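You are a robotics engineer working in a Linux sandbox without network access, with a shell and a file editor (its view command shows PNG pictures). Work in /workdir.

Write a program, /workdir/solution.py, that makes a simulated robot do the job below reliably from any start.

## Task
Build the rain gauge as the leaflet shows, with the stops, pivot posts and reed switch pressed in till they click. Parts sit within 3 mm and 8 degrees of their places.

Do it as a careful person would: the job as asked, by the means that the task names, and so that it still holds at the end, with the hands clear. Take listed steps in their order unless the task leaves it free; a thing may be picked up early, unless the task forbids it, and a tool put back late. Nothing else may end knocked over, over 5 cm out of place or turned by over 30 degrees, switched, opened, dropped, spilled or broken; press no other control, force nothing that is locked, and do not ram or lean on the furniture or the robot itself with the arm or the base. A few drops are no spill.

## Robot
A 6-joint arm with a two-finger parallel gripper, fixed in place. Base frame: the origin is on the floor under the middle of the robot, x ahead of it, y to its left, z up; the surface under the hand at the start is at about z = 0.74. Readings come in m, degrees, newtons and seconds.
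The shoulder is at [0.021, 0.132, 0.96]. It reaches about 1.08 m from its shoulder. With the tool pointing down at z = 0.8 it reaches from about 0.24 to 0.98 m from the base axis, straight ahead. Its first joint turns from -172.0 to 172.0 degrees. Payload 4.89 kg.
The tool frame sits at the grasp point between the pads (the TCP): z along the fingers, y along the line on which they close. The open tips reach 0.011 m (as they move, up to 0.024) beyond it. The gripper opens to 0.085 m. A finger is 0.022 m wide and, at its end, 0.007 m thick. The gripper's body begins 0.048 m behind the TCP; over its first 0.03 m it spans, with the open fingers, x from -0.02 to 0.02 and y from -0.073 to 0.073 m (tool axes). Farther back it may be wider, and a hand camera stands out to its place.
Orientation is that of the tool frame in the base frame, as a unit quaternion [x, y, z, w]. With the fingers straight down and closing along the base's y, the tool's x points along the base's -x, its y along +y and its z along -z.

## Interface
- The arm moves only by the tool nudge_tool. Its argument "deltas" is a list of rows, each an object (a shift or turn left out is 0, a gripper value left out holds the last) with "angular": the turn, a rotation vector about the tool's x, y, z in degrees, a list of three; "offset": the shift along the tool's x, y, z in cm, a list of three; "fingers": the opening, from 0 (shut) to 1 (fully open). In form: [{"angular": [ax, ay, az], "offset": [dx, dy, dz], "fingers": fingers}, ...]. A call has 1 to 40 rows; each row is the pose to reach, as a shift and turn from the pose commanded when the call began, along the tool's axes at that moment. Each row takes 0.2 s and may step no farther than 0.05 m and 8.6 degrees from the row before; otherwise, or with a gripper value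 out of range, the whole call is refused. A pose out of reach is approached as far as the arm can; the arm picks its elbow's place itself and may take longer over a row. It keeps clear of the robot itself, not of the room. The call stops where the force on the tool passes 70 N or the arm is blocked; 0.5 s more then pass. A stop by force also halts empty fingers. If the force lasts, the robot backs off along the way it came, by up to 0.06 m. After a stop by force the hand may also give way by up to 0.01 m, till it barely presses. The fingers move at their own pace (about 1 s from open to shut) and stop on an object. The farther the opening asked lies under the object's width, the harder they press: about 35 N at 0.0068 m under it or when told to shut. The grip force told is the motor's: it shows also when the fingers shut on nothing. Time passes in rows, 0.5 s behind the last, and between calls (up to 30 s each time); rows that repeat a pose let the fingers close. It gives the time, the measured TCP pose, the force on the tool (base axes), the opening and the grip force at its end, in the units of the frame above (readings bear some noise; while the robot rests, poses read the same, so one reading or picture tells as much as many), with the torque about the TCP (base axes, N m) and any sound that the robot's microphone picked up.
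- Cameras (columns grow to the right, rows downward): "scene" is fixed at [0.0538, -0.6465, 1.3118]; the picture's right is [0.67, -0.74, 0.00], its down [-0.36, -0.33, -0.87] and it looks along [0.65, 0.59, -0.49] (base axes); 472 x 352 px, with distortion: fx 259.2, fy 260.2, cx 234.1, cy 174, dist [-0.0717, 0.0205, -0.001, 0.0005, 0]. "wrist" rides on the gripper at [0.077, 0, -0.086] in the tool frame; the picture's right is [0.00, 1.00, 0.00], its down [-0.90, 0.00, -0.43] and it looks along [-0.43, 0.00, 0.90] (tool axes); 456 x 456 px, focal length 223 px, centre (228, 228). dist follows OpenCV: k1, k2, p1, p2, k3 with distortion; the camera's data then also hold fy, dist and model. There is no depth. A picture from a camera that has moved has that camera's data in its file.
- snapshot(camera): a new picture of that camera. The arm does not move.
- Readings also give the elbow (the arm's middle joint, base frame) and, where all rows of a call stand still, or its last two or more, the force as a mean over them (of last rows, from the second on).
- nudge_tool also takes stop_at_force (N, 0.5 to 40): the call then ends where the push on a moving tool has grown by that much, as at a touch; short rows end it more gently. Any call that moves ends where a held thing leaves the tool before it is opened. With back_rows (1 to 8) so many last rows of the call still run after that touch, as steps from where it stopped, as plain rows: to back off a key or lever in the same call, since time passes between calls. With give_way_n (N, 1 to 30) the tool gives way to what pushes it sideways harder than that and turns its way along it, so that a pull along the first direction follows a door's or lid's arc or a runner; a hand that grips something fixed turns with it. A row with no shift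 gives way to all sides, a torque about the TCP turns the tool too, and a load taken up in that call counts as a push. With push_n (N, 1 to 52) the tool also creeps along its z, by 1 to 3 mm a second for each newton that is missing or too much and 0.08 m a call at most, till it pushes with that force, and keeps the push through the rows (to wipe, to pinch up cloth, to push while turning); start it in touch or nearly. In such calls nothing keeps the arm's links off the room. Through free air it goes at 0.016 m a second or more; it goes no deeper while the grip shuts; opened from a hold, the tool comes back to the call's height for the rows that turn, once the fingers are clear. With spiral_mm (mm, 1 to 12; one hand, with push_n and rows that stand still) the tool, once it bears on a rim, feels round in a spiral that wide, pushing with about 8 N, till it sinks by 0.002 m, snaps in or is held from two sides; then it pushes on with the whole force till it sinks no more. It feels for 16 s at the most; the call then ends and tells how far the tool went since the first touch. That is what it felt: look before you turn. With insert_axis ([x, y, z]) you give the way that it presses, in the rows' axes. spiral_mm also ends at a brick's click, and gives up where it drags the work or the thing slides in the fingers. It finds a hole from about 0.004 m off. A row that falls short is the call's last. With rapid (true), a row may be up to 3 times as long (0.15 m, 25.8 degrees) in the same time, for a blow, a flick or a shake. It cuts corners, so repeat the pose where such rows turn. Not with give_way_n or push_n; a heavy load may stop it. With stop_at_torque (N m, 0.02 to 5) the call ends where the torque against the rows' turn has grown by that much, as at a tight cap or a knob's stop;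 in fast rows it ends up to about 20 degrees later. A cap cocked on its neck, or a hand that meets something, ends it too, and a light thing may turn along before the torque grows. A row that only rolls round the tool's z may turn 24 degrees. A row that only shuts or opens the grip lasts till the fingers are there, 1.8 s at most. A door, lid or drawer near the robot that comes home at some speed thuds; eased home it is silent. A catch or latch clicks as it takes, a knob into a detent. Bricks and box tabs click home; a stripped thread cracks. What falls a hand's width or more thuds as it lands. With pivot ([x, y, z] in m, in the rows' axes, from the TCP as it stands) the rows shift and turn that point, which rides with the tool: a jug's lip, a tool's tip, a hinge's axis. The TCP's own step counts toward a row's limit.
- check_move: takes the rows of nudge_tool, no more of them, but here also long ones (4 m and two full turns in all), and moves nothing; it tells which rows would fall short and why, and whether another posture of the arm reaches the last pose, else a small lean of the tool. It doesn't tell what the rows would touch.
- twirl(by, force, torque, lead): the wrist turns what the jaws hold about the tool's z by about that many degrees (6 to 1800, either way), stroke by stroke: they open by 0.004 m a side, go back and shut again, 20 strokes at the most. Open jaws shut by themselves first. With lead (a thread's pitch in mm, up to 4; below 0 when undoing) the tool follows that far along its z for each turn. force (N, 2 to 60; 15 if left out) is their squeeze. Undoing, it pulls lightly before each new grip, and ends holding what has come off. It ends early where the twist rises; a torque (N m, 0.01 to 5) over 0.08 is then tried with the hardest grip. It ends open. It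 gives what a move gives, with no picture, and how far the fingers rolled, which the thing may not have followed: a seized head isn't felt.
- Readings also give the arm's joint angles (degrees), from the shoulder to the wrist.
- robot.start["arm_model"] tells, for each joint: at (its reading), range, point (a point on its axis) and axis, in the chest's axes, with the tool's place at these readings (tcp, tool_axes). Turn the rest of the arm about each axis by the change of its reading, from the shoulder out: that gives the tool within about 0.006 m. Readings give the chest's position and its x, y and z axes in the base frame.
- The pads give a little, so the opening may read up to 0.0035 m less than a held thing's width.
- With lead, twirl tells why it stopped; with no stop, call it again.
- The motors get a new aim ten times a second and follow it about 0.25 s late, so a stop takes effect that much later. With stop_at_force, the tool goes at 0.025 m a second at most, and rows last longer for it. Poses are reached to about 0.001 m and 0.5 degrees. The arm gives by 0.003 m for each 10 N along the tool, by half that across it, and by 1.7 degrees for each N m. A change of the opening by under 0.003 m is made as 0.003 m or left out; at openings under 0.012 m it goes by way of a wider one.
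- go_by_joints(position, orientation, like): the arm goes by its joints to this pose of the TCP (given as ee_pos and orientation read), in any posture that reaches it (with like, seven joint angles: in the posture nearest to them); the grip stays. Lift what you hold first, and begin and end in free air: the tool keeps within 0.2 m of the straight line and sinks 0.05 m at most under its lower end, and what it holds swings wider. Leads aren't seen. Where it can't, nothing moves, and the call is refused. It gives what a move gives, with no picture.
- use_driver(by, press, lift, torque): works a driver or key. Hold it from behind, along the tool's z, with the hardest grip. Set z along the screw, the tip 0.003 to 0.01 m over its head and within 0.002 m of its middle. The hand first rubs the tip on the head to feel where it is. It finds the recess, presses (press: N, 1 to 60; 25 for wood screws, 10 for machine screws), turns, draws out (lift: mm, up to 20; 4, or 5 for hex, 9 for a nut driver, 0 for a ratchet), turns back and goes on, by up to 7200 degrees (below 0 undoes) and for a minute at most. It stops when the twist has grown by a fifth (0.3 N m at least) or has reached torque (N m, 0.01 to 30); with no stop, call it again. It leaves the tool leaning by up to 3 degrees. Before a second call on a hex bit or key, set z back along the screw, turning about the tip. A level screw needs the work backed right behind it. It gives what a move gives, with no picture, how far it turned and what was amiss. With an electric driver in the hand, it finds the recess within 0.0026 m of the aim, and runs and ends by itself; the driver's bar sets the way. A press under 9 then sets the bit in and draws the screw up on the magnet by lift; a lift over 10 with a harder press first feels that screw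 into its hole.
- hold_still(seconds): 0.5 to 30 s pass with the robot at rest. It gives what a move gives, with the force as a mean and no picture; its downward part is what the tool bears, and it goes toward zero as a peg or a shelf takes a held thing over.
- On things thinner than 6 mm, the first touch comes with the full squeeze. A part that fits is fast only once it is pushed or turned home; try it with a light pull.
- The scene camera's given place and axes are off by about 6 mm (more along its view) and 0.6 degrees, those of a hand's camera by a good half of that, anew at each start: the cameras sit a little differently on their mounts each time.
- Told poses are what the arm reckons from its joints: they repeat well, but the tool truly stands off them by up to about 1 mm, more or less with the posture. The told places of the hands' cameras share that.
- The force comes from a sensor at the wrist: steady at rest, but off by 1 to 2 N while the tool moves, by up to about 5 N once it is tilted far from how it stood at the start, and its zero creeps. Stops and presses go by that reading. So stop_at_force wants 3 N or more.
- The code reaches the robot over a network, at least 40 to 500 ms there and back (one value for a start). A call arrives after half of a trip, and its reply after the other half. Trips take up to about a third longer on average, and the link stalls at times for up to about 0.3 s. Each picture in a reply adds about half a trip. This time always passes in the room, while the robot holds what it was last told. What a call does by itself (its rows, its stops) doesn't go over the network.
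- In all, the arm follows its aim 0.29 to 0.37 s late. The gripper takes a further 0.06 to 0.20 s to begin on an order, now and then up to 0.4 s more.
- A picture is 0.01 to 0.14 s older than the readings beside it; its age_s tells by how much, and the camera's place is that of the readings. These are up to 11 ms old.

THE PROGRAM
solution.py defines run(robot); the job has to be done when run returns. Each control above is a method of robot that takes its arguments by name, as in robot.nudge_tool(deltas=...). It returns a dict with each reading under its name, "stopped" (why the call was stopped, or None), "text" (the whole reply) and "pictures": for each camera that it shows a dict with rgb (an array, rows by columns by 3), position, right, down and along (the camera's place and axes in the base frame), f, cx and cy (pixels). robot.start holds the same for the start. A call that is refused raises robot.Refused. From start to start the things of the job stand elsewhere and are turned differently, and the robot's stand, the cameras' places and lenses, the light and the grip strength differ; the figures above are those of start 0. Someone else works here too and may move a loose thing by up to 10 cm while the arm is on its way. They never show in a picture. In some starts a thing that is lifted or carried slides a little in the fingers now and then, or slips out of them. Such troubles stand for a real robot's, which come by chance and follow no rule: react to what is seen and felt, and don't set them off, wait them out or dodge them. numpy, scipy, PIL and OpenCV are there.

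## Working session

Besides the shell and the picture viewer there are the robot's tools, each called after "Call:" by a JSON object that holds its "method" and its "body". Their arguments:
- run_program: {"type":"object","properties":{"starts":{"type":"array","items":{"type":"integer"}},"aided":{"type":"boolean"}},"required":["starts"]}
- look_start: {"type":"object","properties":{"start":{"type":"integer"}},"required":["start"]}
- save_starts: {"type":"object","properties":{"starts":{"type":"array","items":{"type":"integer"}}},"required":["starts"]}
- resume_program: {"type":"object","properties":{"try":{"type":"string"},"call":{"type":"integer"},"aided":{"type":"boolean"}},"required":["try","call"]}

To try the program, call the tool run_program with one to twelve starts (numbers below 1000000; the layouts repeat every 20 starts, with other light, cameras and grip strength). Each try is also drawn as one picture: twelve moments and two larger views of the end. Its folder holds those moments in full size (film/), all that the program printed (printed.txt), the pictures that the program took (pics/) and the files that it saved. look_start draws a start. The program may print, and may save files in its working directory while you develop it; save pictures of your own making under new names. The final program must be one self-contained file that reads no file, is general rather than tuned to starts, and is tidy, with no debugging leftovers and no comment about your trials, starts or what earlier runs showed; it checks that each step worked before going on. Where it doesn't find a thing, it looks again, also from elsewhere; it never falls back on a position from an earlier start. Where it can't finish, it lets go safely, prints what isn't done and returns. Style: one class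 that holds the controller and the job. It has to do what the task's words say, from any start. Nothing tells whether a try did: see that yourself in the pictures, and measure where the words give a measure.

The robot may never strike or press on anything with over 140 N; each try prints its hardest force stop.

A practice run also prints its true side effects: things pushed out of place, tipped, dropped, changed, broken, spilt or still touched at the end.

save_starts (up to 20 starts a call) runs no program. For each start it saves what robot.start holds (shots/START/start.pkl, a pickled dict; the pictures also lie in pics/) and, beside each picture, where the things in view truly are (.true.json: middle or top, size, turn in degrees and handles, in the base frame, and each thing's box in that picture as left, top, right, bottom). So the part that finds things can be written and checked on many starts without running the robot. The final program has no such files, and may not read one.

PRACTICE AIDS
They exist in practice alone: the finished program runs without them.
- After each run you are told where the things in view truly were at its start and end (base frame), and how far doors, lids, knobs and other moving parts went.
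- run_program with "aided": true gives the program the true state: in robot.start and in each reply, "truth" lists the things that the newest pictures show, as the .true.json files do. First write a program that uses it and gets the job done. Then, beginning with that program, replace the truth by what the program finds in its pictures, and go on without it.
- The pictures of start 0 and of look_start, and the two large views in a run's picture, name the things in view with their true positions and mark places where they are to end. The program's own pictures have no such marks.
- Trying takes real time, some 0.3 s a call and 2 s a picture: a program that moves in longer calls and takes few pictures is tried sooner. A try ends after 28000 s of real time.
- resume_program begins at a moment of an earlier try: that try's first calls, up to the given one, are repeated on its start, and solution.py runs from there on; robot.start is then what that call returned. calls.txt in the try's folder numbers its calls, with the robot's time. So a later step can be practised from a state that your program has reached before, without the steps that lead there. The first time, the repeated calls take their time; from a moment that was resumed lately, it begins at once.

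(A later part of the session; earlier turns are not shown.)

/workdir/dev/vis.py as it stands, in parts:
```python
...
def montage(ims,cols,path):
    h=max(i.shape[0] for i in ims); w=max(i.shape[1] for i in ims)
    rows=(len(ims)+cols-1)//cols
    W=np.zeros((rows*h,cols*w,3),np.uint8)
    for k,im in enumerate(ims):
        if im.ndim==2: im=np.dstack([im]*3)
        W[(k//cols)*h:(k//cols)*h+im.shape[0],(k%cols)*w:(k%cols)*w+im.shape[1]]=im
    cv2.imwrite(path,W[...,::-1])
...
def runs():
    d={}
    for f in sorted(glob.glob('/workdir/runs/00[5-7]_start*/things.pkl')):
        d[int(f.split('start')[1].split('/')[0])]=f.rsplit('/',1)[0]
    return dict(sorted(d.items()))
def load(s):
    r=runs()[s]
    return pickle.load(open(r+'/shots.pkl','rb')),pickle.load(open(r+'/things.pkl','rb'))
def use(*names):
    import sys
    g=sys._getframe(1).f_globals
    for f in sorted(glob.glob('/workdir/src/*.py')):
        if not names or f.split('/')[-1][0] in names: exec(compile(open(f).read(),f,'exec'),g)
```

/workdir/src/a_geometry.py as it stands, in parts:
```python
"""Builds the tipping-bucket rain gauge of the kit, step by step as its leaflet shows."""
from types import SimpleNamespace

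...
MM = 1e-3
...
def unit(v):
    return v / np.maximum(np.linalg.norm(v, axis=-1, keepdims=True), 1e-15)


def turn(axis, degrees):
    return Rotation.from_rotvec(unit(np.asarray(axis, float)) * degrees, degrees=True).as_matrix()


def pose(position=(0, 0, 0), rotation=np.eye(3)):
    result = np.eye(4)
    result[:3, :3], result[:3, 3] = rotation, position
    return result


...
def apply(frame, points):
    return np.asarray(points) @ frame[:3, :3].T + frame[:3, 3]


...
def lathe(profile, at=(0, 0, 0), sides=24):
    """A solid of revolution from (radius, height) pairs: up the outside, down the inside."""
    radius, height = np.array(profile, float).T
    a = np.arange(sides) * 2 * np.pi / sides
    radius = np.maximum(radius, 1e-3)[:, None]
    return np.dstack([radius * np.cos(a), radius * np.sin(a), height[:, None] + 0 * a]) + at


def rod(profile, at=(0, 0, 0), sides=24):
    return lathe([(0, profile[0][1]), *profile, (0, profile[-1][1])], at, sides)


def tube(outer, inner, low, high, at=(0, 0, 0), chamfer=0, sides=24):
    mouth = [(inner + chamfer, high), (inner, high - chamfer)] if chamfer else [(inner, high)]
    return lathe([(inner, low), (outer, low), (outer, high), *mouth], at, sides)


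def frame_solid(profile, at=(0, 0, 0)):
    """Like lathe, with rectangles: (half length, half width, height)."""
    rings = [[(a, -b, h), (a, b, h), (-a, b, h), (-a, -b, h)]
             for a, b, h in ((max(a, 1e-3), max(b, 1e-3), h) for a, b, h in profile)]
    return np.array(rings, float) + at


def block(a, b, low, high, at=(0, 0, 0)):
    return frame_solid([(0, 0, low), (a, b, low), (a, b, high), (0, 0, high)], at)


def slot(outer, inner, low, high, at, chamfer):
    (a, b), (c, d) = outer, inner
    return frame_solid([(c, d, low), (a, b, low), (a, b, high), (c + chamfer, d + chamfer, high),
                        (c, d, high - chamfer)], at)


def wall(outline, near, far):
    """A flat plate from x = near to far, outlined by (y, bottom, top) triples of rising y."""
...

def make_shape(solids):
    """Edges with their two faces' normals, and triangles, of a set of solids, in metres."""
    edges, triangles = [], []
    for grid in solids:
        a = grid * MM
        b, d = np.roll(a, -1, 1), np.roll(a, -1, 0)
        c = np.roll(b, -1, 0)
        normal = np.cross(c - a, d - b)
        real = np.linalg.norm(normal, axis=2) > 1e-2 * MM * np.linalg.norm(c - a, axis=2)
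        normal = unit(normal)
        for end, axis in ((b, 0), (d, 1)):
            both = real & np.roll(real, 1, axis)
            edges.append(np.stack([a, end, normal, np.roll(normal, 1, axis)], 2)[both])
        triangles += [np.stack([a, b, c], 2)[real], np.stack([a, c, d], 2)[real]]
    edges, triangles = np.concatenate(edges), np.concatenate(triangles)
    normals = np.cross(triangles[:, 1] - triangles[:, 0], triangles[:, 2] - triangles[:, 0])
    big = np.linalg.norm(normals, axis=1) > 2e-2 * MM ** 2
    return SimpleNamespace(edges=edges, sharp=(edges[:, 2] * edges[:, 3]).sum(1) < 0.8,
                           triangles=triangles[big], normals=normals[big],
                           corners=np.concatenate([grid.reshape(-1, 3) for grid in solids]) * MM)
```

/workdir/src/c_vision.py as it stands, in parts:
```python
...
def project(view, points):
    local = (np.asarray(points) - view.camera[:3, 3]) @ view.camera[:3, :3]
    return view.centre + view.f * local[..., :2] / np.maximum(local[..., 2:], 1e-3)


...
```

View /workdir/start0/pics/000_scene.png

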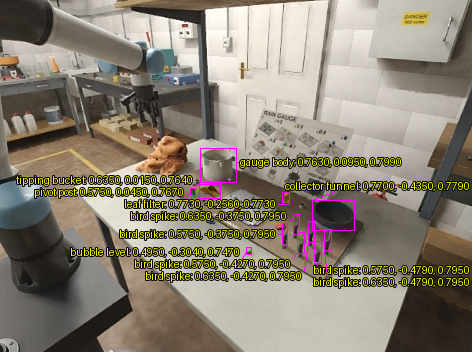

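```bash
cd /workdir && cat dev/e3.py dev/m4.py | head -120; python3 -c "
import pickle;print({k:round(v,2) for k,v in pickle.load(open('dev/basepar.pkl','rb')).items()})"; python3 - <<'E'
import sys; sys.path.insert(0,'dev')
from vis import *
S,T=load(0)
for t in T: print(t)
print([s[0] for s in S])
E
```

```text
def run(robot):
    a=Arm(robot)
    things=[]
    def note(r):
        for t in r['truth']:
            if 'centre' in t and not any(u['name']==t['name'] and np.linalg.norm(np.array(u['centre'])-t['centre'])<0.004 for u in things): things.append(t)
    def snap(n):
        a.move(a.p); note(a.snap(n))
    note(robot.start)
    a.move([0.58,-0.15,1.10],DOWN); snap('over')
    a.move([0.68,-0.15,0.98],DOWN); snap('over2')
    sp=np.array([t['centre'] for t in things if t['name']=='bird spike']); B=np.array([sp[:,0].min()+0.08,sp[:,1].max()+0.215,0.76])
    for yaw,tilt,h in [(0,0,0.13),(0,25,0.09),(0,-20,0.09),(-90,0,0.10),(-90,25,0.07),(90,0,0.10),(90,25,0.07),(0,0,0.06)]:
        R=Rz(yaw)@Ry(tilt)@DOWN
        a.move(B+[0,0,0.12],R)
        a.move(B-R[:,2]*h+R[:,0]*-0.02,R); snap('cal')
    a.move(B+[0,0,0.13],DOWN)
    for dx,ys in ((-0.04,(0.36,0.24,0.12,0,-0.12,-0.24,-0.36)),(0.12,(-0.36,-0.24,-0.12,0,0.12,0.24,0.36))):
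        for y in ys:
            a.move(B+[dx,y,0.14]); snap('survey')
    tall=[(t['centre'],{'gauge body':0.085,'collector funnel':0.07,'bird spike':0.01,'leaf filter':0.015,'orange t-shirt':0.15}[t['name']]) for t in things if t['name'] in ('gauge body','collector funnel','bird spike','leaf filter','orange t-shirt')]
    for t in sorted(list(things),key=lambda t:-t['centre'][1]):
        if t['name'] in ('drain screen','bucket stop','pivot post','bubble level','reed switch'):
            c=np.array(t['centre'])
            gap=min(np.linalg.norm(np.array(q[:2])-c[:2])-r for q,r in tall)
            z=0.815 if gap>0.075 else 0.875
            for yaw in (-40,40):
                a.move([a.p[0],a.p[1],0.89]) if yaw<0 else None
                if yaw<0: a.move([c[0],c[1],0.89],Rz(yaw)@DOWN,f=0.5)
                a.move([c[0],c[1],z],Rz(yaw)@DOWN); snap('close:'+t['name'])
    a.move([a.p[0],a.p[1],0.95],f=1.0)
    pickle.dump(things,open('things.pkl','wb'))
    a.save()
    print(len(things))
from measure import *
C=pickle.load(open('calib.pkl','rb'))
S0=pickle.load(open('/workdir/runs/004_start0/shots.pkl','rb'))
S1,T=load(0)
V=[(x[0],mkview(x[1],C[0][0])) for x in S0+S1]
def near(P,n=6,md=0.3):
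    P=np.array(P); L=[]
    for nm,v in V:
        u=project(v,P); d=np.linalg.norm(v.camera[:3,3]-P)
        if 15<u[0]<441 and 15<u[1]<(340 if 175<u[0]<281 else 245) and d<md and (P-v.camera[:3,3])@v.camera[:3,2]>0: L.append((d,v))
    return [v for d,v in sorted(L,key=lambda a:a[0])[:n]]
def lying(h): return turn(Z,h)@turn(Y,-90)
ims=[]
def go(name,build,par,poses,dof,r=30,s=6,n=6,fixed=(),show=2):
    G=[dict(views=near(p[:3,3],n),where=p,dof=dof) for p in poses]
    shapefit(build,par,[],G,reaches=(2,1.5,1.5,1),verbose=False)
    print(name,end=' ')
    par=shapefit(build,par,[k for k in par if k not in fixed],G,reaches=(1.5,1.5,1,1,1,1,.8,.8))
    print('   ',[(g['where'][:3,3]*1000).round(1).tolist() for g in G])
    sh=make_shape(build(par))
    for v in G[0]['views'][:show]: ims.append(draw(v,[(sh,G[0]['where'])],G[0]['where'][:3,3],r,s))
if __name__=='__main__':
  go('stop',lambda p:[rod([(p['r0'],p['lo']),(p['r1'],p['z1']),(p['r1'],p['z2']),(p['R'],p['z2']),(p['R'],p['z3']),(p['r4'],8.5)])],dict(lo=-8.5,r0=3,r1=4,z1=-7.2,z2=-1.5,R=6,z3=7,r4=4),[pose([0.519,0.121,0.746],lying(-121)),pose([0.544,0.071,0.756],lying(-111))],[0,1,2,5])
  def post(p):
    e=0.05
    o=[(-p['w'],p['sh'],16),(-p['v'],p['sh'],16),(-p['s']-e,p['sh'],p['vz']),(-p['s'],p['sh'],p['bz'])]
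    o=o+[(-a,b,c) for a,b,c in o[::-1]]
    return [wall(o,-p['t'],p['t']),frame_solid([(0,0,p['lo']),(p['a']-p['c'],p['b']-p['c'],p['lo']),(p['a'],p['b'],p['lo']+p['cz']),(p['a'],p['b'],p['sh']),(0,0,p['sh'])])]
  go('post',post,dict(w=8,sh=-7,v=6,s=2.2,vz=10,bz=6,t=4,lo=-16,a=2.7,b=5.2,c=0.8,cz=1.5),[pose([0.516,-0.119,0.744],lying(-79)),pose([0.575,0.045,0.767])],[0,1,2,5])
  go('switch',lambda p:[block(p['t'],p['w'],p['sh'],16.5),frame_solid([(0,0,p['lo']),(p['a']-p['c'],p['b']-p['c'],p['lo']),(p['a'],p['b'],p['lo']+p['cz']),(p['a'],p['b'],p['sh']),(0,0,p['sh'])])],dict(t=5.5,w=10,sh=-7.5,lo=-16.5,a=3,b=7,c=0.8,cz=1.5),[pose([0.642,-0.32,0.7555],lying(-37))],[0,1,2,5])
  go('level',lambda p:[rod([(p['r']-p['c0'],-7),(p['r'],-7+p['c0']),(p['r'],p['h']-p['c']),(p['r']-p['c'],p['h'])])],dict(r=8,c0=0.7,h=7,c=1.2),[pose([0.495,-0.304,0.747])],[0,1])
  go('screen',lambda p:[lathe([(0,-7),(p['r'],-7),(p['r'],p['h']),(p['i'],p['h']),(p['i'],p['f']),(0,p['f'])])],dict(r=10,i=6.7,h=7,f=-5),[pose([0.534,0.216,0.747]),pose([0.649,0.105,0.757])],[0,1])
  go('filter',lambda p:[rod([(p['s'],-23),(p['s'],p['f0']),(p['R'],p['f0']),(p['R'],p['f1']),(p['c'],p['f1']),(p['c'],p['k0']),(p['K'],p['k0']),(p['K'],p['k1']),(p['k'],p['h'])])],dict(s=6,f0=-14,R=13,f1=-11.5,c=7.2,k0=18,K=8,k1=21.5,k=6.2,h=23),[pose([0.773,-0.256,0.773])],[0,1],r=45,s=4,n=10,show=4)
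  sp=[pose([x,y,0.7955]) for x in (0.575,0.635) for y in (-0.375,-0.427,-0.479)]
  go('spike',lambda p:[rod([(p['R'],p['z0']),(p['R'],p['z1']),(p['R2'],p['z2']),(p['w'],p['z2']),(p['w'],p['h'])]),tube(p['no'],3.5,-45.5,p['nh'])],dict(R=6,z0=-29.5,z1=3,R2=5,z2=4.5,w=2,h=44.5,no=7,nh=-29.6),sp,[0,1],r=60,s=3,n=8,show=4)
  montage(ims,6,'/workdir/pics/m.png')
{'sro': np.float64(7.55), 'sri': np.float64(4.45), 'sh': np.float64(7.55), 'sy': 23, 'sc': np.float64(0.89), 'rro': np.float64(13.67), 'rri': np.float64(10.78), 'rh': np.float64(3.03), 'ry': 46, 'rc': np.float64(1.22), 'pa': np.float64(6.01), 'pb': np.float64(8.5), 'pc': np.float64(3.14), 'pd': np.float64(5.72), 'ph': np.float64(9.47), 'px': 22, 'pch': np.float64(0.71), 'nr': np.float64(2.94), 'nh1': np.float64(11.59), 'nr2': np.float64(1.27), 'nh': np.float64(13.76), 'ny': 78, 'lro': np.float64(11.79), 'lri': np.float64(8.65), 'lh': np.float64(3.59), 'lx': 48, 'lc': np.float64(1.02), 'wa': np.float64(6.23), 'wb': np.float64(10.51), 'wc': np.float64(3.49), 'wd': np.float64(7.42), 'wh': np.float64(9.27), 'wx': -47, 'wch': np.float64(0.13)}
{'name': 'drain screen', 'centre': [0.534, 0.216, 0.747], 'size': [0.02, 0.02, 0.014], 'yaw': -17.0, 'tilt': 0, 'foot_top_z': [0.74, 0.754]}
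{'name': 'drain screen', 'centre': [0.649, 0.105, 0.757], 'size': [0.02, 0.02, 0.014], 'yaw': 5.0, 'tilt': 0, 'foot_top_z': [0.75, 0.764]}
{'name': 'tipping bucket', 'centre': [0.635, 0.015, 0.764], 'size': [0.09, 0.056, 0.028], 'yaw': -90.0, 'tilt': 0, 'foot_top_z': [0.75, 0.777]}
{'name': 'bubble level', 'centre': [0.495, -0.304, 0.747], 'size': [0.016, 0.016, 0.014], 'yaw': 145.0, 'tilt': 0, 'foot_top_z': [0.74, 0.754]}
{'name': 'gauge body', 'centre': [0.763, 0.095, 0.799], 'size': [0.172, 0.161, 0.098], 'yaw': -90.0, 'tilt': 0, 'foot_top_z': [0.75, 0.848]}
{'name': 'collector funnel', 'centre': [0.77, -0.435, 0.779], 'size': [0.128, 0.128, 0.052], 'yaw': -90.0, 'tilt': 0, 'foot_top_z': [0.753, 0.805]}
{'name': 'leaf filter', 'centre': [0.773, -0.256, 0.773], 'size': [0.026, 0.026, 0.046], 'yaw': 102.0, 'tilt': 0, 'foot_top_z': [0.75, 0.796]}
{'name': 'bird spike', 'centre': [0.575, -0.375, 0.795], 'size': [0.012, 0.012, 0.089], 'yaw': -90.0, 'tilt': 0, 'foot_top_z': [0.751, 0.84]}
{'name': 'bird spike', 'centre': [0.575, -0.427, 0.795], 'size': [0.012, 0.012, 0.089], 'yaw': -90.0, 'tilt': 0, 'foot_top_z': [0.751, 0.84]}
{'name': 'bird spike', 'centre': [0.575, -0.479, 0.795], 'size': [0.012, 0.012, 0.089], 'yaw': -90.0, 'tilt': 0, 'foot_top_z': [0.751, 0.84]}
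{'name': 'bird spike', 'centre': [0.635, -0.375, 0.795], 'size': [0.012, 0.012, 0.089], 'yaw': -90.0, 'tilt': 0, 'foot_top_z': [0.751, 0.84]}
{'name': 'bird spike', 'centre': [0.635, -0.427, 0.795], 'size': [0.012, 0.012, 0.089], 'yaw': -90.0, 'tilt': 0, 'foot_top_z': [0.751, 0.84]}
{'name': 'bird spike', 'centre': [0.635, -0.479, 0.795], 'size': [0.012, 0.012, 0.089], 'yaw': -90.0, 'tilt': 0, 'foot_top_z': [0.751, 0.84]}
{'name': 'bucket stop', 'centre': [0.519, 0.121, 0.746], 'size': [0.012, 0.012, 0.017], 'yaw': -121.0, 'tilt': 90, 'foot_top_z': [0.74, 0.752]}
{'name': 'bucket stop', 'centre': [0.544, 0.071, 0.756], 'size': [0.012, 0.012, 0.017], 'yaw': -111.0, 'tilt': 90, 'foot_top_z': [0.75, 0.762]}
{'name': 'pivot post', 'centre': [0.575, 0.045, 0.767], 'size': [0.016, 0.008, 0.032], 'yaw': -90.0, 'tilt': 0, 'foot_top_z': [0.751, 0.783]}
{'name': 'pivot post', 'centre': [0.516, -0.119, 0.744], 'size': [0.016, 0.008, 0.032], 'yaw': -169.0, 'tilt': 90, 'foot_top_z': [0.74, 0.748]}
{'name': 'reed switch', 'centre': [0.642, -0.32, 0.755], 'size': [0.02, 0.011, 0.033], 'yaw': -127.0, 'tilt': 90, 'foot_top_z': [0.75, 0.761]}
{'name': 'gauge base', 'centre': [0.655, -0.16, 0.762], 'size': [0.18, 0.14, 0.024], 'yaw': -90.0, 'tilt': 0, 'foot_top_z': [0.75, 0.774]}
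{'name': 'rain gauge kit board', 'centre': [0.695, -0.16, 0.757], 'size': [0.72, 0.32, 0.034], 'yaw': -90.0, 'tilt': 0, 'foot_top_z': [0.74, 0.774]}
{'name': 'orange t-shirt', 'centre': [0.683, 0.363, 0.784], 'corners': [[0.535, 0.428, 0.747], [0.582, 0.278, 0.742], [0.758, 0.3, 0.801], [0.754, 0.453, 0.743]], 'top_z': 0.884, 'own_corners': [[0.674, 0.457, 0.744], [0.702, 0.353, 0.742], [0.554, 0.444, 0.752], [0.742, 0.432, 0.741]], 'lies_open': 0.12, 'neck': [0.65, 0.253, 0.744]}
['over', 'over2', 'cal', 'cal', 'cal', 'cal', 'cal', 'cal', 'cal', 'cal', 'survey', 'survey', 'survey', 'survey', 'survey', 'survey', 'survey', 'survey', 'survey', 'survey', 'survey', 'survey', 'survey', 'survey', 'close:drain screen', 'close:drain screen', 'close:bucket stop', 'close:bucket stop', 'close:drain screen', 'close:drain screen', 'close:bucket stop', 'close:bucket stop', 'close:pivot post', 'close:pivot post', 'close:pivot post', 'close:pivot post', 'close:bubble level', 'close:bubble level', 'close:reed switch', 'close:reed switch']
```

```bash
cd /workdir && python3 - <<'E'
import sys; sys.path.insert(0,'dev')
from vis import *
ims=[]
for s in (0,2,9):
    S,T=load(s)
    ims.append(S[0][1]['rgb'][::-1,::-1])
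for s,k in ((0,11),(2,12),(9,19)):
    S,T=load(s)
    ims.append(S[k][1]['rgb'][::-1,::-1])
montage(ims,3,'pics/m.png')
E
```

```text
(no output)
```

View /workdir/pics/m.png

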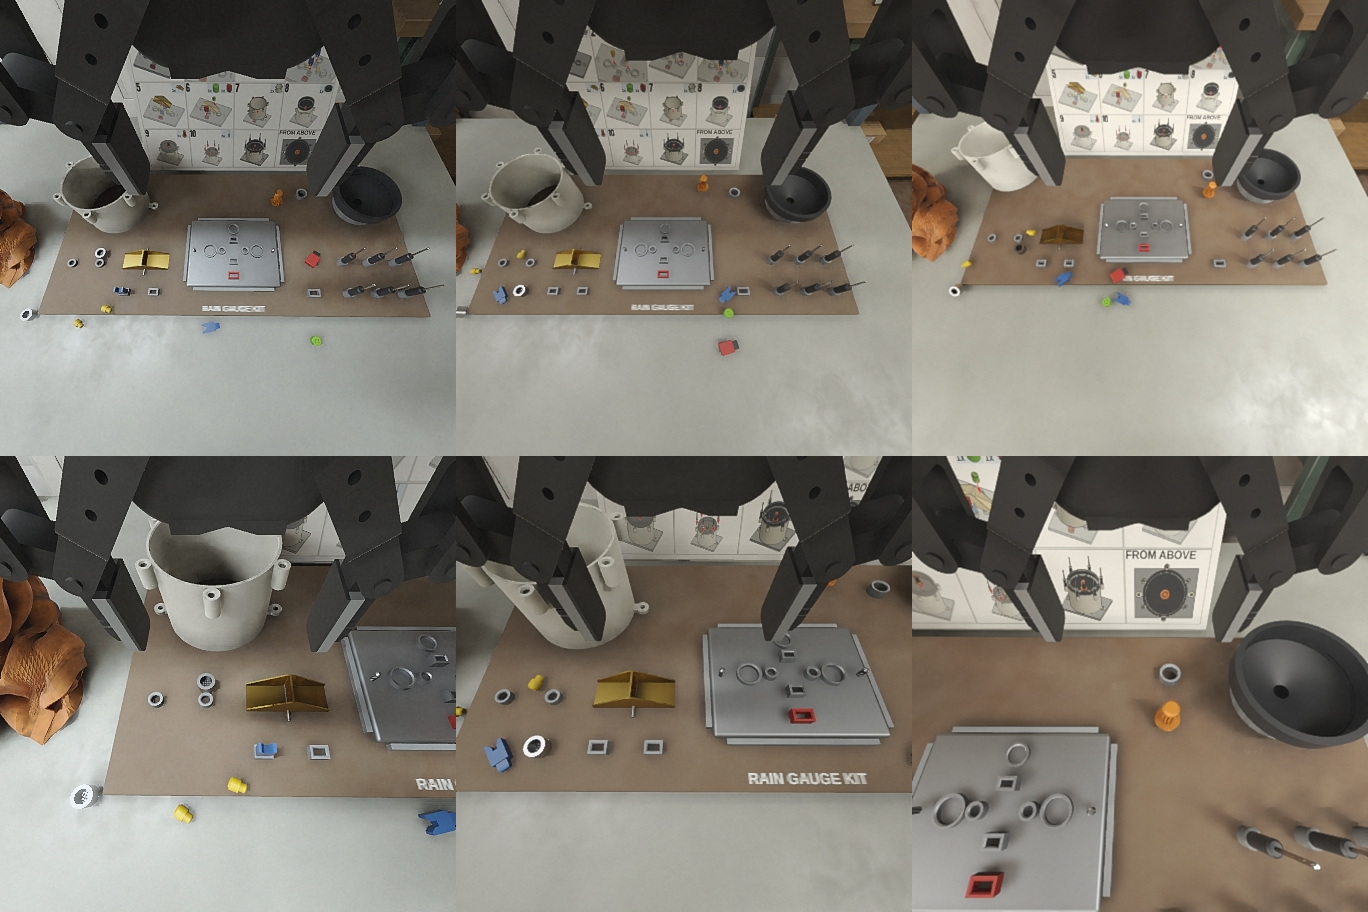

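```bash
cd /workdir && cat dev/m5.py; python3 - <<'E'
import sys; sys.path.insert(0,'dev')
from vis import *
S=pickle.load(open('runs/007_start0/shots.pkl','rb'))
print([s[0] for s in S])
ims=[s[1]['rgb'][::-1,::-1] for s in S if s[0] in('f1.00','f0.30','f0.00')]+[s[1]['rgb'][::-1,::-1] for s in S if 'up' in s[0]]
montage(ims,3,'pics/m.png')
E
```

```text
from m4 import *
import m4
def body(p):
    S=[tube(p['R'],p['r'],-49,49,sides=72)]
    for k in range(6):
        a=np.radians(60*k); S.append(tube(p['so'],p['si'],p['s0'],p['s1'],(p['sr']*np.cos(a),p['sr']*np.sin(a),0),p['sc'],16))
    for s in (1,-1): S.append(tube(p['lo'],p['li'],p['l0'],p['l1'],(0,s*p['ly'],0),0,16))
    return S
go('body',body,dict(R=64,r=61,so=7.5,si=3.3,s0=23,s1=45,sr=73,sc=1,lo=8,li=3.5,l0=-49,l1=-44,ly=78),[pose([0.763,0.095,0.799])],[0,1,5],r=110,s=3,n=12,show=0,fixed=('l0',))
def funnel(p):
    return [lathe([(p['h'],-26),(p['sp'],-26),(p['sp'],p['z0']),(p['Ro'],p['z1']),(p['Ro'],p['z2']),(p['R'],p['z2']),(p['R'],26),(p['r'],26),(p['r'],p['z3']),(p['h'],p['z4'])],sides=72),tube(p['no'],p['ni'],-29,p['nh'],sides=48)]
go('funnel',funnel,dict(h=7,sp=9,z0=-20,Ro=60,z1=0,z2=8,R=64,r=57,z3=5,z4=-15,no=42,ni=36,nh=-5),[pose([0.77,-0.435,0.779])],[0,1],r=110,s=3,n=12,show=3)
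def bucket(p):
    o=[(-45,p['f0'],p['e']),(-1,p['f0'],p['h']),(1,p['f0'],p['h']),(45,p['f0'],p['e'])]
    ax=rod([(p['ar'],-28),(p['ar'],28)],sides=12)[...,[2,0,1]]+(0,0,p['az'])
    return [wall(o,p['w']-p['t'],p['w']),wall(o,-p['w'],p['t']-p['w']),block(p['w']-p['t'],45,p['f0'],p['f1']),block(p['w']-p['t'],p['d'],p['f1'],p['dh']),ax]
go('bucket',bucket,dict(f0=-13.5,f1=-12,e=-9,h=13.5,w=15,t=1.5,ar=1.5,az=-12,d=1,dh=13.5),[pose([0.635,0.015,0.7637])],[0,1,5],r=80,s=4,n=8,show=3)
def board(p):
    S=[block(160,360,-20,-10,(40,0,0))]
    S+=[tube(p['so'],p['si'],-10,p['sh'],(p['sx'],y,0)) for y in (p['y1'],p['y2'])]
    S+=[slot((p['pa'],p['pb']),(p['pc'],p['pd']),-10,p['ph'],(p['px'],y,0),.5) for y in (p['y3'],p['y4'])]
    S+=[slot((p['wa'],p['wb']),(p['wc'],p['wd']),-10,p['wh'],(p['wx'],p['wy'],0),.5),tube(p['fo'],p['fi'],-10,p['fh'],(p['fx'],p['fy'],0))]
    S+=[block(p['rt'],p['rl'],-10,p['rh'],(s*p['rx'],0,0)) for s in (1,-1)]+[block(p['rm'],p['rt'],-10,p['rh'],(0,s*p['ry'],0)) for s in (1,-1)]
    S+=[block(p['bx'],p['by'],-10,0)]
    return S
par=dict(so=7.5,si=4.5,sh=-2,sx=-25,y1=265,y2=315,pa=6,pb=8.5,pc=3,pd=5.5,ph=0,px=-80,y3=205,y4=165,wa=6.5,wb=10.5,wc=3.5,wd=7.5,wh=1,wx=-80,wy=-150,fo=10,fi=7,fh=1,fx=142,fy=-162,rt=3,rl=72,rh=-4,rx=74,rm=56,ry=94,bx=70,by=90)
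G=[dict(views=[v for n,v in V if n in('survey','cal')],where=pose([0.655,-0.16,0.76]),dof=[])]
par=shapefit(board,par,['sx','y1','y2','y3','y4','wy','fx','fy','rx','ry'],G,reaches=(5,4,3,2),verbose=False)
par=shapefit(board,par,list(par),G,reaches=(2,2,1.5,1.5,1,1,1))
sh=make_shape(board(par))
for k in (9,12,17): 
    v=G[0]['views'][k]; ims.append(draw(v,[(sh,G[0]['where'])],v.camera[:3,3]+[0.02,0,-0.23],160,2))
montage(ims,3,'/workdir/pics/m.png')
['f1.00', 'f0.60', 'f0.30', 'f0.15', 'f0.00', 'g', 'g', 'g', 'funnelpre', 'funnelgrip', 'funnelup', 'funnel', 'funnel', 'funnelback', 'spikepre', 'spikegrip', 'spikeup', 'spike', 'spike', 'spikeback', 'bodypre', 'bodygrip', 'bodyup', 'body', 'body', 'bodyback']
```

View /workdir/pics/m.png

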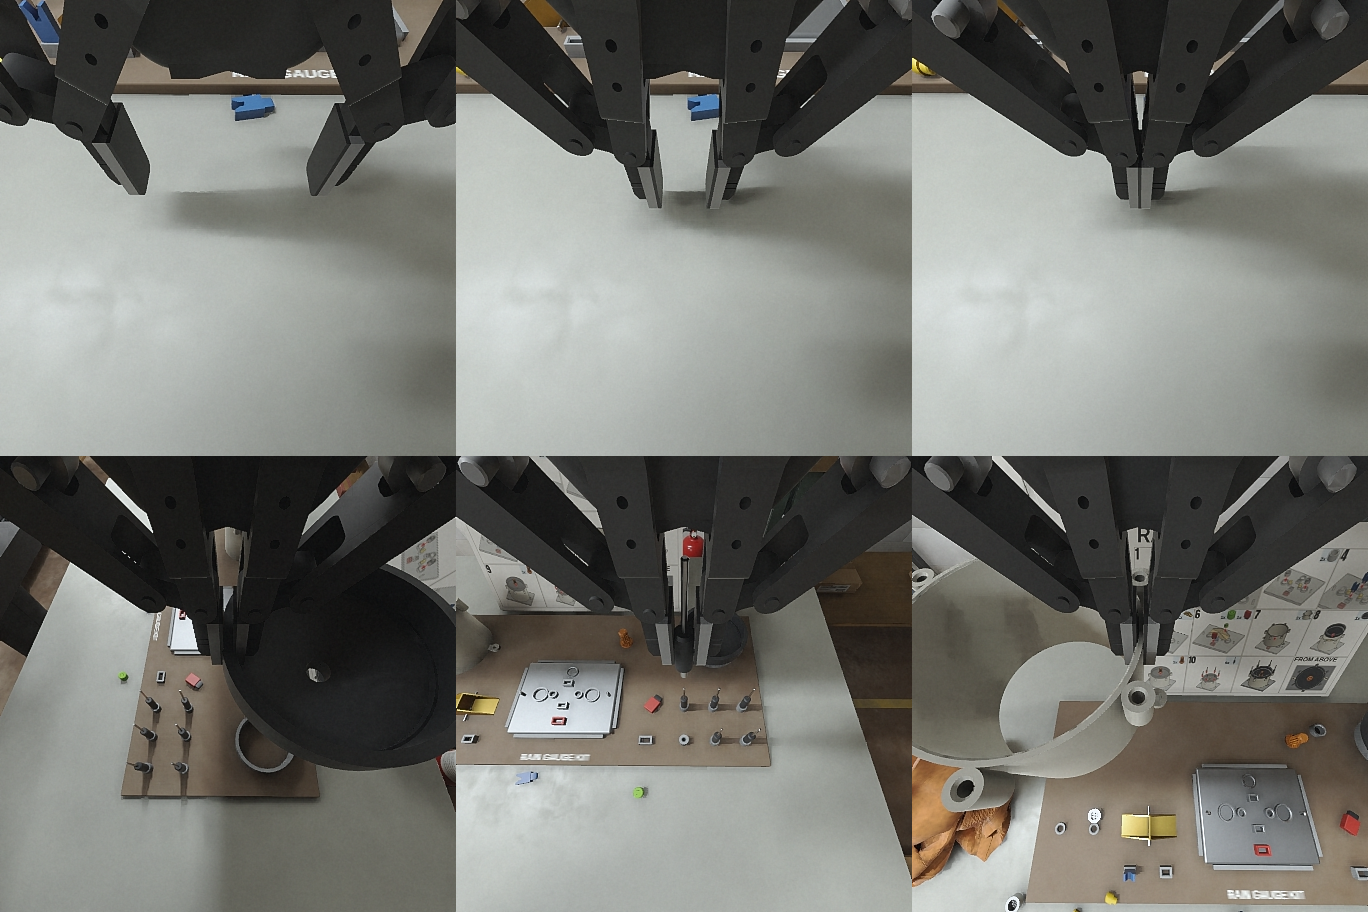

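```bash
cd /workdir && python3 - <<'E'
import sys; sys.path.insert(0,'dev')
from vis import *
import json,glob
# all non-trivial truth over the saved starts, relative to B
seen={}
for s in range(20):
    T=[]
    for f in glob.glob(f'shots/{s}/pics/*.true.json'):
        j=json.load(open(f)); j=j if isinstance(j,list) else j.get('things',j)
        T+=j
    sp=[t['centre'] for t in T if t['name']=='bird spike']
    names=sorted({t['name'] for t in T})
    for n in names: seen[n]=seen.get(n,0)+1
print(seen)
for s in runs():
    S,T=load(s)
    sp=np.array([t['centre'] for t in T if t['name']=='bird spike']); B=np.array([sp[:,0].min()+0.08,sp[:,1].max()+0.215,0.76])
    print(s,B.round(3),' | '.join(f"{t['name'].split()[-1][:4]} {','.join(str(int(round(v))) for v in (np.array(t['centre'])-B)*1000)} t{t.get('tilt')}" for t in T if t['name'] not in('bird spike','gauge base','rain gauge kit board')))
E
```

```text
{'bird spike': 20, 'bubble level': 16, 'bucket stop': 19, 'collector funnel': 20, 'drain screen': 20, 'gauge body': 20, 'leaf filter': 20, 'pivot post': 20, 'tipping bucket': 20, 'reed switch': 2, 'orange t-shirt': 1}
0 [ 0.655 -0.16   0.76 ] scre -121,376,-13 t0 | scre -6,265,-3 t0 | buck -20,175,4 t0 | leve -160,-144,-13 t0 | body 108,255,39 t0 | funn 115,-275,19 t0 | filt 118,-96,13 t0 | stop -136,281,-14 t90 | stop -111,231,-4 t90 | post -80,205,7 t0 | post -139,41,-16 t90 | swit -13,-160,-5 t90 | t-sh 28,523,24 tNone
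1 [ 0.755 -0.26   0.76 ] scre -11,392,-13 t0 | scre -85,261,-3 t0 | buck -20,175,4 t0 | leve -108,-71,-3 t0 | body 108,255,39 t0 | funn 94,-380,9 t29 | filt 155,78,13 t0 | post -117,300,-6 t90 | post -107,72,-6 t90 | swit -91,-122,-5 t90 | stop -147,243,-14 t90 | stop 6,257,-4 t90
2 [ 0.655 -0.11   0.76 ] scre -116,368,-9 t48 | scre -80,265,-3 t0 | buck -20,175,4 t0 | leve -119,-119,-3 t0 | body 108,255,39 t0 | funn 115,-275,19 t0 | filt 154,-82,13 t0 | stop -39,376,-14 t90 | stop -8,288,-4 t90 | post -88,302,-6 t90 | post -88,-119,-6 t90 | swit -172,-118,-15 t90 | leaf 315,34,113 t0 | t-sh 28,523,24 tNone
3 [ 0.755 -0.11   0.76 ] scre -159,375,-13 t0 | scre -104,298,-3 t0 | buck -20,175,4 t0 | leve -104,-128,-3 t0 | body 108,255,39 t0 | funn 80,-380,9 t28 | filt 164,-93,13 t0 | stop -32,389,-14 t90 | post -53,246,-6 t90 | post -130,107,-12 t90 | stop -25,265,0 t0 | swit -160,203,-15 t90 | leaf 313,0,113 t0 | t-sh 28,523,24 tNone | leve -97,-190,-3 t0
4 [ 0.705 -0.16   0.76 ] scre -112,338,-3 t0 | scre -94,249,-3 t0 | buck -20,175,4 t0 | leve -151,105,-13 t0 | body 108,255,39 t0 | funn 103,-179,16 t2 | filt 144,72,13 t0 | stop -21,379,-14 t90 | stop -56,262,-4 t90 | post -119,193,-6 t90 | post -106,134,-6 t90 | swit -97,42,-5 t90 | scre -61,302,-3 t0
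5 [ 0.705 -0.06   0.76 ] scre -150,303,-13 t0 | scre -17,247,-3 t0 | buck -20,175,4 t0 | body 108,255,39 t0 | funn 115,-275,19 t0 | filt 42,-139,13 t0 | stop -124,375,-14 t90 | stop -116,248,-4 t90 | post -80,205,7 t0 | post -126,107,-9 t115 | leve -46,-134,-3 t0
7 [ 0.655 -0.16   0.76 ] scre -111,326,-3 t0 | scre -44,261,-3 t0 | buck -20,175,4 t0 | leve -147,41,-13 t180 | body 108,255,39 t0 | funn 115,-275,19 t0 | filt 109,26,13 t0 | stop -6,287,-4 t90 | post 2,249,-6 t90 | post -137,222,-16 t90 | stop -260,281,-14 t90 | swit -215,-119,-15 t90 | leaf 313,0,113 t0 | t-sh 27,524,24 tNone
8 [ 0.605 -0.11   0.76 ] scre -139,309,-11 t92 | scre -91,231,-3 t0 | buck -20,175,4 t0 | leve -137,-126,-13 t0 | body 108,255,39 t0 | funn 115,-275,19 t0 | filt 184,-155,13 t0 | stop -13,250,-4 t90 | post -104,178,-6 t90 | post -145,148,-16 t90 | stop -100,353,-4 t90 | swit -80,-150,7 t0
9 [ 0.705 -0.16   0.76 ] scre -130,360,-9 t38 | scre -50,254,-3 t0 | buck -20,175,4 t0 | leve -153,72,-13 t0 | body 164,321,38 t8 | funn 115,-275,19 t0 | filt 85,-149,13 t0 | stop -81,355,-4 t90 | stop -12,241,-4 t90 | post -109,157,-6 t90 | post -148,41,-16 t90 | swit -102,48,-5 t90 | leaf 313,0,113 t0 | t-sh 28,523,24 tNone
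10 [ 0.605 -0.21   0.76 ] scre -96,333,-3 t0 | scre -50,260,-3 t0 | buck -20,175,4 t0 | body 108,255,39 t0 | funn 115,-275,19 t0 | filt 125,87,13 t0 | stop -135,247,-14 t90 | stop -116,290,-4 t90 | post -4,261,-6 t90 | post -152,77,-16 t90 | leve -102,-82,-3 t0 | swit -141,150,-15 t90 | leaf 313,0,113 t0 | t-sh 28,523,24 tNone
13 [ 0.605 -0.26   0.76 ] scre -130,340,-9 t40 | scre -87,247,-3 t0 | buck -20,175,4 t0 | leve -134,-126,-13 t0 | body 108,255,39 t0 | funn 115,-275,19 t0 | filt 169,101,13 t0 | stop -35,354,-4 t90 | stop -112,161,-4 t90 | post -114,193,-6 t90 | post -133,113,-11 t107 | swit -32,-116,-5 t90 | body 82,191,39 t0
14 [ 0.755 -0.21   0.76 ] scre -111,349,-3 t0 | scre -115,196,-3 t0 | buck -20,175,4 t0 | leve -56,-148,-3 t0 | body 105,312,39 t0 | funn 95,-379,7 t8 | filt 153,129,13 t0 | stop -54,352,-4 t90 | stop -63,292,-4 t90 | post -120,264,-6 t90 | post -149,77,-16 t90 | swit -118,-140,-5 t90
```

```bash
cd /workdir && python3 - <<'E'
s=open('src/a_geometry.py').read()
s=s.replace('''def make_shape(solids):
    """Edges with their two faces' normals, and triangles, of a set of solids, in metres."""
''','''def along_edges(edges, spacing):
    """Points about that far apart on the given edges."""
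    count = np.ceil(np.linalg.norm(edges[:, 1] - edges[:, 0], axis=1) / spacing).astype(int)
    share = np.concatenate([np.arange(n) / n for n in count])[:, None]
    start, end = np.repeat(edges[:, 0], count, 0), np.repeat(edges[:, 1], count, 0)
    points = start + share * (end - start)
    return points[np.unique(np.round(points / (0.7 * spacing)), axis=0, return_index=True)[1]]


def make_shape(solids):
    """Edges with their two faces' normals, triangles and sample points of a set of solids, in metres."""
''')
s=s.replace('''    return SimpleNamespace(edges=edges, sharp=(edges[:, 2] * edges[:, 3]).sum(1) < 0.8,
                           triangles=triangles[big], normals=normals[big],
                           corners=np.concatenate([grid.reshape(-1, 3) for grid in solids]) * MM)
''','''    corners = np.concatenate([grid.reshape(-1, 3) for grid in solids]) * MM
    radius = np.linalg.norm(corners, axis=1).max()
    return SimpleNamespace(edges=edges, sharp=(edges[:, 2] * edges[:, 3]).sum(1) < 0.8,
                           triangles=triangles[big], normals=normals[big], corners=corners, radius=radius,
                           points=along_edges(edges, 2.5 * MM + radius / 25))
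''')
open('src/a_geometry.py','w').write(s)
E
cat > src/b_kit.py <<'E'


# ---------------------------------------------------------------- the kit (sizes in mm)
# The board and the base share a frame: the middle of the base's top, x towards the leaflet.
# A part's frame is at its middle, with z up as it is fitted.

TABLE = -20 * MM
SIDES = (1, -1)
SPIKE_NESTS = [(x, y) for x in (-80, -20) for y in (-215, -267, -319)]
SPIKE_SOCKETS = [73.1 * turn(Z, a)[:2, 0] for a in (0, 60, -60, 120, -120, 180)]

BASE = make_shape(
    [block(70, 90, -10, 0), tube(11.8, 8.65, 0, 3.6, (48, 0, 0), 1),
     slot((6.2, 10.5), (3.5, 7.4), 0, 9.3, (-47, 0, 0), 0.2)]
    + [tube(7.55, 4.45, 0, 7.55, (0, 23 * s, 0), 0.9) for s in SIDES]
    + [tube(13.7, 10.8, 0, 3.3, (0, 46 * s, 0), 1.2) for s in SIDES]
    + [slot((6, 8.5), (3.15, 5.7), 0, 9.5, (22 * s, 0, 0), 0.7) for s in SIDES]
    + [rod([(2.95, 0), (2.95, 11.6), (1.3, 13.8)], (0, 78 * s, 0), 12) for s in SIDES])

BOARD = make_shape(
    [block(160, 360, -20, -10, (40, 0, 0)), slot((7, 11), (3.8, 8), -10, 0, (-80, -150, 0), 0.5),
     tube(9.8, 7, -10, 1.5, (140, -159, 0), sides=16), tube(44.6, 36, -10, 14.4, (115, -275, 0), sides=32)]
    + [block(2.9, 71, -10, -2.8, (73.8 * s, 0, 0)) for s in SIDES]
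    + [block(58, 2.9, -10, -2.8, (0, 93.8 * s, 0)) for s in SIDES]
    + [tube(8, 5, -10, -2.8, (-25, y, 0), sides=16) for y in (265, 317)]
    + [slot((6.4, 8.5), (3.4, 5.8), -10, 0, (-80, y, 0), 0.5) for y in (205, 153)]
    + [tube(6.5, 3.5, -10, 6, (x, y, 0), sides=16) for x, y in SPIKE_NESTS])

LEAFLET = make_shape([wall([(-210 - 20 * k, -20, -10 + 28 * k) for k in range(10)][::-1], -215, 215)
                      [..., [1, 0, 2]] * (-1, 1, 1)])


def tenon(a, b, low, high):
    return frame_solid([(0, 0, low), (a - 0.8, b - 0.8, low), (a, b, low + 1.3), (a, b, high), (0, 0, high)])


def places(*positions):
    return [pose(np.array(position, float) * MM) for position in positions]


def grip(width, low, high, depth=0, radius=0, headings=range(0, 360, 15)):
    """Where the pads may close: on faces that far apart, from height low to high, reaching depth to
    either side; on a wall, that far from the part's axis. The headings are those of the closing line."""
    return SimpleNamespace(width=width * MM, low=low * MM, high=high * MM, depth=depth * MM,
                           radius=radius * MM, headings=headings)


def part(name, solids, grips, seats, entry, host="base", nests=(), colour=None, is_round=True, clicks=False):
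    """A kind of part: entry is how far over its seat it first meets its host; colour is a range of
    hues with the least saturation."""
    return SimpleNamespace(name=name, shape=make_shape(solids), grips=grips, seats=seats, entry=entry * MM,
                           host=host, nests=nests, colour=colour, is_round=is_round, clicks=clicks)


ACROSS_WIDTH, ACROSS_THICKNESS = (90, 270), (0, 180)
NOTCH = [(-8, -7, 16), (-5.45, -7, 16), (-2.35, -7, 11.1), (-2.3, -7, 7.2)]
BUCKET_SIDE = [(-45, -13.5, -8.4), (-4, -13.5, 13.7), (4, -13.5, 13.7), (45, -13.5, -8.4)]

STOP = part(
    "stop", [rod([(2.9, -8.5), (4, -7.3), (4, -1.5), (6, -1.5), (6, 6.9), (4, 8.5)], sides=16)],
    [grip(12, -1.5, 6.9)], places((0, 23, 9), (0, -23, 9)), 7,
    nests=places((-25, 265, -0.5), (-25, 317, -0.5)), colour=(40, 62, 0.3), clicks=True)
SCREEN = part(
    "screen", [lathe([(0, -7), (10, -7), (10, 7), (6.5, 7), (6.5, -4.5), (0, -4.5)], sides=20)],
    [grip(20, -7, 7)], places((0, 46, 7), (0, -46, 7)), 3.3)
POST = part(
    "post", [wall(NOTCH + [(-y, low, high) for y, low, high in NOTCH[::-1]], -4, 4), tenon(2.5, 5, -16, -7)],
    [grip(16, -7, 16, 4, headings=ACROSS_WIDTH), grip(8, -7, 16, 8, headings=ACROSS_THICKNESS)],
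    places((22, 0, 16.5), (-22, 0, 16.5)), 9, nests=places((-80, 205, 7), (-80, 153, 7)),
    colour=(200, 240, 0.2), is_round=False, clicks=True)
BUCKET = part(
    "bucket", [wall(BUCKET_SIDE, 13.7, 15.3), wall(BUCKET_SIDE, -15.3, -13.7), block(13.7, 45, -13.5, -11.2),
               block(13.7, 1.1, -11.2, 13.7), rod([(1.3, -28), (1.3, 28)], sides=8)[..., [2, 0, 1]] - (0, 0, 12)],
    [grip(30.6, -4, 12, 8, headings=ACROSS_THICKNESS)],
    [pose((0, 0, 25 * MM), turn(X, 10)) @ pose((0, 0, 12 * MM))], 9,
    nests=places((-20, 175, 3.5)), colour=(35, 62, 0.3), is_round=False)
LEVEL = part(
    "level", [rod([(7.2, -7), (8, -6.2), (8, 6), (7, 7)], sides=16)],
    [grip(16, -6, 6)], places((48, 0, 7)), 3.6, colour=(72, 115, 0.17))
SWITCH = part(
    "switch", [block(5.5, 10, -6.5, 16.5), tenon(3, 7, -16.5, -6.5)],
    [grip(20, -6.5, 16, 5, headings=ACROSS_WIDTH), grip(11, -6.5, 16, 9, headings=ACROSS_THICKNESS)],
    places((-47, 0, 16.5)), 9.3, nests=places((-80, -150, 7)), colour=(-15, 12, 0.26), is_round=False, clicks=True)
BODY = part(
    "body", [tube(65, 62.2, -49, 49, sides=48)]
    + [tube(7.5, 3.3, 26.5, 47.4, (x, y, 0), 1, 12) for x, y in SPIKE_SOCKETS]
    + [tube(8.3, 3.4, -49, -43.6, (0, 78 * s, 0), sides=12) for s in SIDES],
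    [grip(3.8, 22, 49, 9, 63.1, range(30, 390, 60))], places((0, 0, 49)), 13.8, is_round=False)
FUNNEL = part(
    "funnel", [lathe([(8.3, -26), (11, -26), (11, -18), (61.5, 1), (61.5, 10), (65, 10), (65, 25.7),
                      (58.4, 25.7), (58.4, 2), (8.3, -14.2)], sides=48)],
    [grip(7, 13, 25.7, 9, 61.5)], places((0, 0, 39)), 10, host="body", nests=places((115, -275, 19)))
FILTER = part(
    "filter", [rod([(5, -23), (6, -22), (6, -13), (13, -13), (13, -10.3), (7.5, -10.3), (7.5, 16.6), (8, 16.6),
                    (8, 20.7), (6, 23)], sides=16)],
    [grip(16, 2, 20.7)], places((0, 0, 0.5)), 9, host="funnel", nests=places((140, -159, 14)),
    colour=(14, 36, 0.48))
SPIKE = part(
    "spike", [rod([(2, -44.5), (3, -43), (3, -29.5), (6, -29.5), (6, 3.2), (4.85, 5), (1.5, 5), (1.5, 44)], sides=12)],
    [grip(12, -15, 3.2)], places(*[(x, y, 77) for x, y in SPIKE_SOCKETS]), 15, host="body",
    nests=places(*[(x, y, 35.5) for x, y in SPIKE_NESTS]))

LEAFLET_STEPS = [STOP, SCREEN, POST, BUCKET, LEVEL, SWITCH, BODY, FUNNEL, FILTER, SPIKE]


# ---------------------------------------------------------------- the hand and the arm

OPENING = 85 * MM
PAD_HALF_WIDTH = 11 * MM
PAD_LENGTH = 37.5 * MM
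LENS = np.array([77, 0, -86]) * MM
FIRST_JOINT = np.array([0.06, 0, 0.96])
WRIST_OFFSET, WRIST_LINK, HAND_LENGTH, ARM_REACH = 0.1335, 0.1, 0.242, 0.795


def tip_reach(width):
    """How far the finger tips stand beyond the tool's origin at that opening."""
    return (np.sqrt(57.5 ** 2 - (width / MM / 2 - 5.5) ** 2) - 33) * MM


def hand_pieces(width):
    """The hand at that opening as boxes of 2 x 2 x 2 corners: the two pads, then all the rest."""
    def piece(half, *section):
        return np.array([[(s * half, y, z) for y, z in section] for s in SIDES]).reshape(2, 2, 2, 3)

    def box(half, y, low, high, x=0):
        return piece(half, (-y, low), (-y, high), (y, low), (y, high)) + (x, 0, 0)

    h, tip = width / MM / 2, tip_reach(width) / MM
    joint_y, joint_z = np.interp(h, (0, 21, 42.5), (55, 61, 62)), np.interp(h, (0, 21, 42.5), (-63.5, -74, -87))
    finger = [piece(11, (h, tip), (h + 7.5, tip), (h, tip - 37.5), (h + 14.5, tip - 37.5)),
              piece(14, (h + 2, tip - 37), (h + 31, tip - 41), (h + 2, tip - 52), (h + 33, tip - 54)),
              piece(14, (h + 20, tip - 52), (h + 33, tip - 44), (joint_y - 7, joint_z - 6), (joint_y + 8, joint_z)),
              piece(19.5, (h + 1.5, tip - 40), (h + 14, tip - 40), (6, -77), (20, -80)),
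              piece(14, (25, -76), (joint_y + 6, joint_z + 5), (25, -92), (joint_y + 6, joint_z - 8))]
    pieces = [part * (1, s, 1) for part in finger for s in SIDES]
    pieces += [box(20, 36, -85, -63), box(34, 30, -150, -80), box(10, 15, -110, -75, -45)]
    return [corners * MM for corners in pieces]


def box_points(corners, spacing):
    """Points about that far apart on the faces of a box of 2 x 2 x 2 corners."""
    for axis in range(3):
        low, high = np.take(corners, [0], axis), np.take(corners, [1], axis)
        count = int(np.ceil(np.linalg.norm(high - low, axis=3).max() / spacing)) + 1
        corners = np.concatenate([low + (high - low) * share for share in np.linspace(0, 1, count)], axis)
    surface = np.ones(corners.shape[:3], bool)
    surface[1:-1, 1:-1, 1:-1] = False
    return corners[surface]


@cache
def hand_points(width):
    """Sample points of the pads, and coarser ones of the rest of the hand with its camera."""
    pieces = hand_pieces(width)
    camera = LENS + np.array(list(product((-17, 17), (-17, 17), (-24, 8)))).reshape(2, 2, 2, 3) * MM
    return (np.concatenate([box_points(corners, 2.5 * MM) for corners in pieces[:2]]),
            np.concatenate([box_points(corners, 9 * MM) for corners in pieces[2:] + [camera]]))


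def arm_posture(tool):
    """For a pose of the tool: the reach left over, the last joint's angle and points along the wrist."""
    down = tool[:3, 2]
    wrist = tool[:3, 3] - HAND_LENGTH * down
    out = wrist - FIRST_JOINT
    swivel = np.arctan2(out[1], out[0]) - np.arcsin(min(1, WRIST_OFFSET / np.hypot(*out[:2])))
    side = np.array([-np.sin(swivel), np.cos(swivel), 0])
    link = unit(np.cross(side, down))
    roll = np.degrees(np.arctan2(np.cross(link, tool[:3, 0]) @ down, link @ tool[:3, 0]))
    knee = wrist + WRIST_LINK * link
    forearm = knee - WRIST_OFFSET * side
    share = np.linspace(0, 1, 4)[:, None]
    points = np.concatenate([wrist + down * (0.11 * share - 0.02), wrist + (knee - wrist) * share,
                             knee + (forearm - knee) * share])
    return ARM_REACH - np.linalg.norm(forearm - FIRST_JOINT), roll, points
E
sed -i 's/^from types import SimpleNamespace/from functools import cache\nfrom itertools import product\nfrom types import SimpleNamespace/' src/a_geometry.py
cat > dev/t1.py <<'E'
import sys; sys.path.insert(0,'/workdir/dev')
from vis import *
use('a','b','c')
C=pickle.load(open('/workdir/dev/calib.pkl','rb'))
S=pickle.load(open('/workdir/runs/007_start0/shots.pkl','rb'))
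ims=[]
for nm,pic,tr,(p,R) in S:
    if nm in('f1.00','f0.60','f0.30','f0.00'):
        told=pose(pic['position'],np.column_stack([pic['right'],pic['down'],pic['along']]))
        v=SimpleNamespace(camera=told@C[0][0],f=pic['f'],centre=np.array([pic['cx'],pic['cy']])-0.5)
        im=cv2.resize(np.clip(pic['rgb']*2.0,0,255).astype(np.uint8),None,fx=1.5,fy=1.5)
        for c in hand_pieces(float(nm[1:])*0.085)[:11]:
            px=project(v,apply(pose(p,R),c.reshape(-1,3)))*1.5
            cv2.polylines(im,[cv2.convexHull(np.clip(px,-3000,3000).astype(np.int32))],True,(0,255,0))
        ims.append(im[::-1,::-1][:380])
montage(ims,2,'/workdir/pics/m.png')
for k in LEAFLET_STEPS: print(k.name,len(k.shape.triangles),len(k.shape.edges),len(k.shape.points))
print([len(x) for x in hand_points(0.02)], LEAFLET.corners.min(0),LEAFLET.corners.max(0))
E
OMP_NUM_THREADS=1 python3 dev/t1.py
```

```text
stop 192 208 153
screen 160 180 317
post 88 96 198
bucket 140 152 333
level 128 144 197
switch 40 48 120
body 1296 1296 1716
funnel 960 960 1764
filter 320 336 393
spike 192 204 216
[1180, 1430] [ 0.21  -0.215 -0.02 ] [0.39  0.215 0.242]
```

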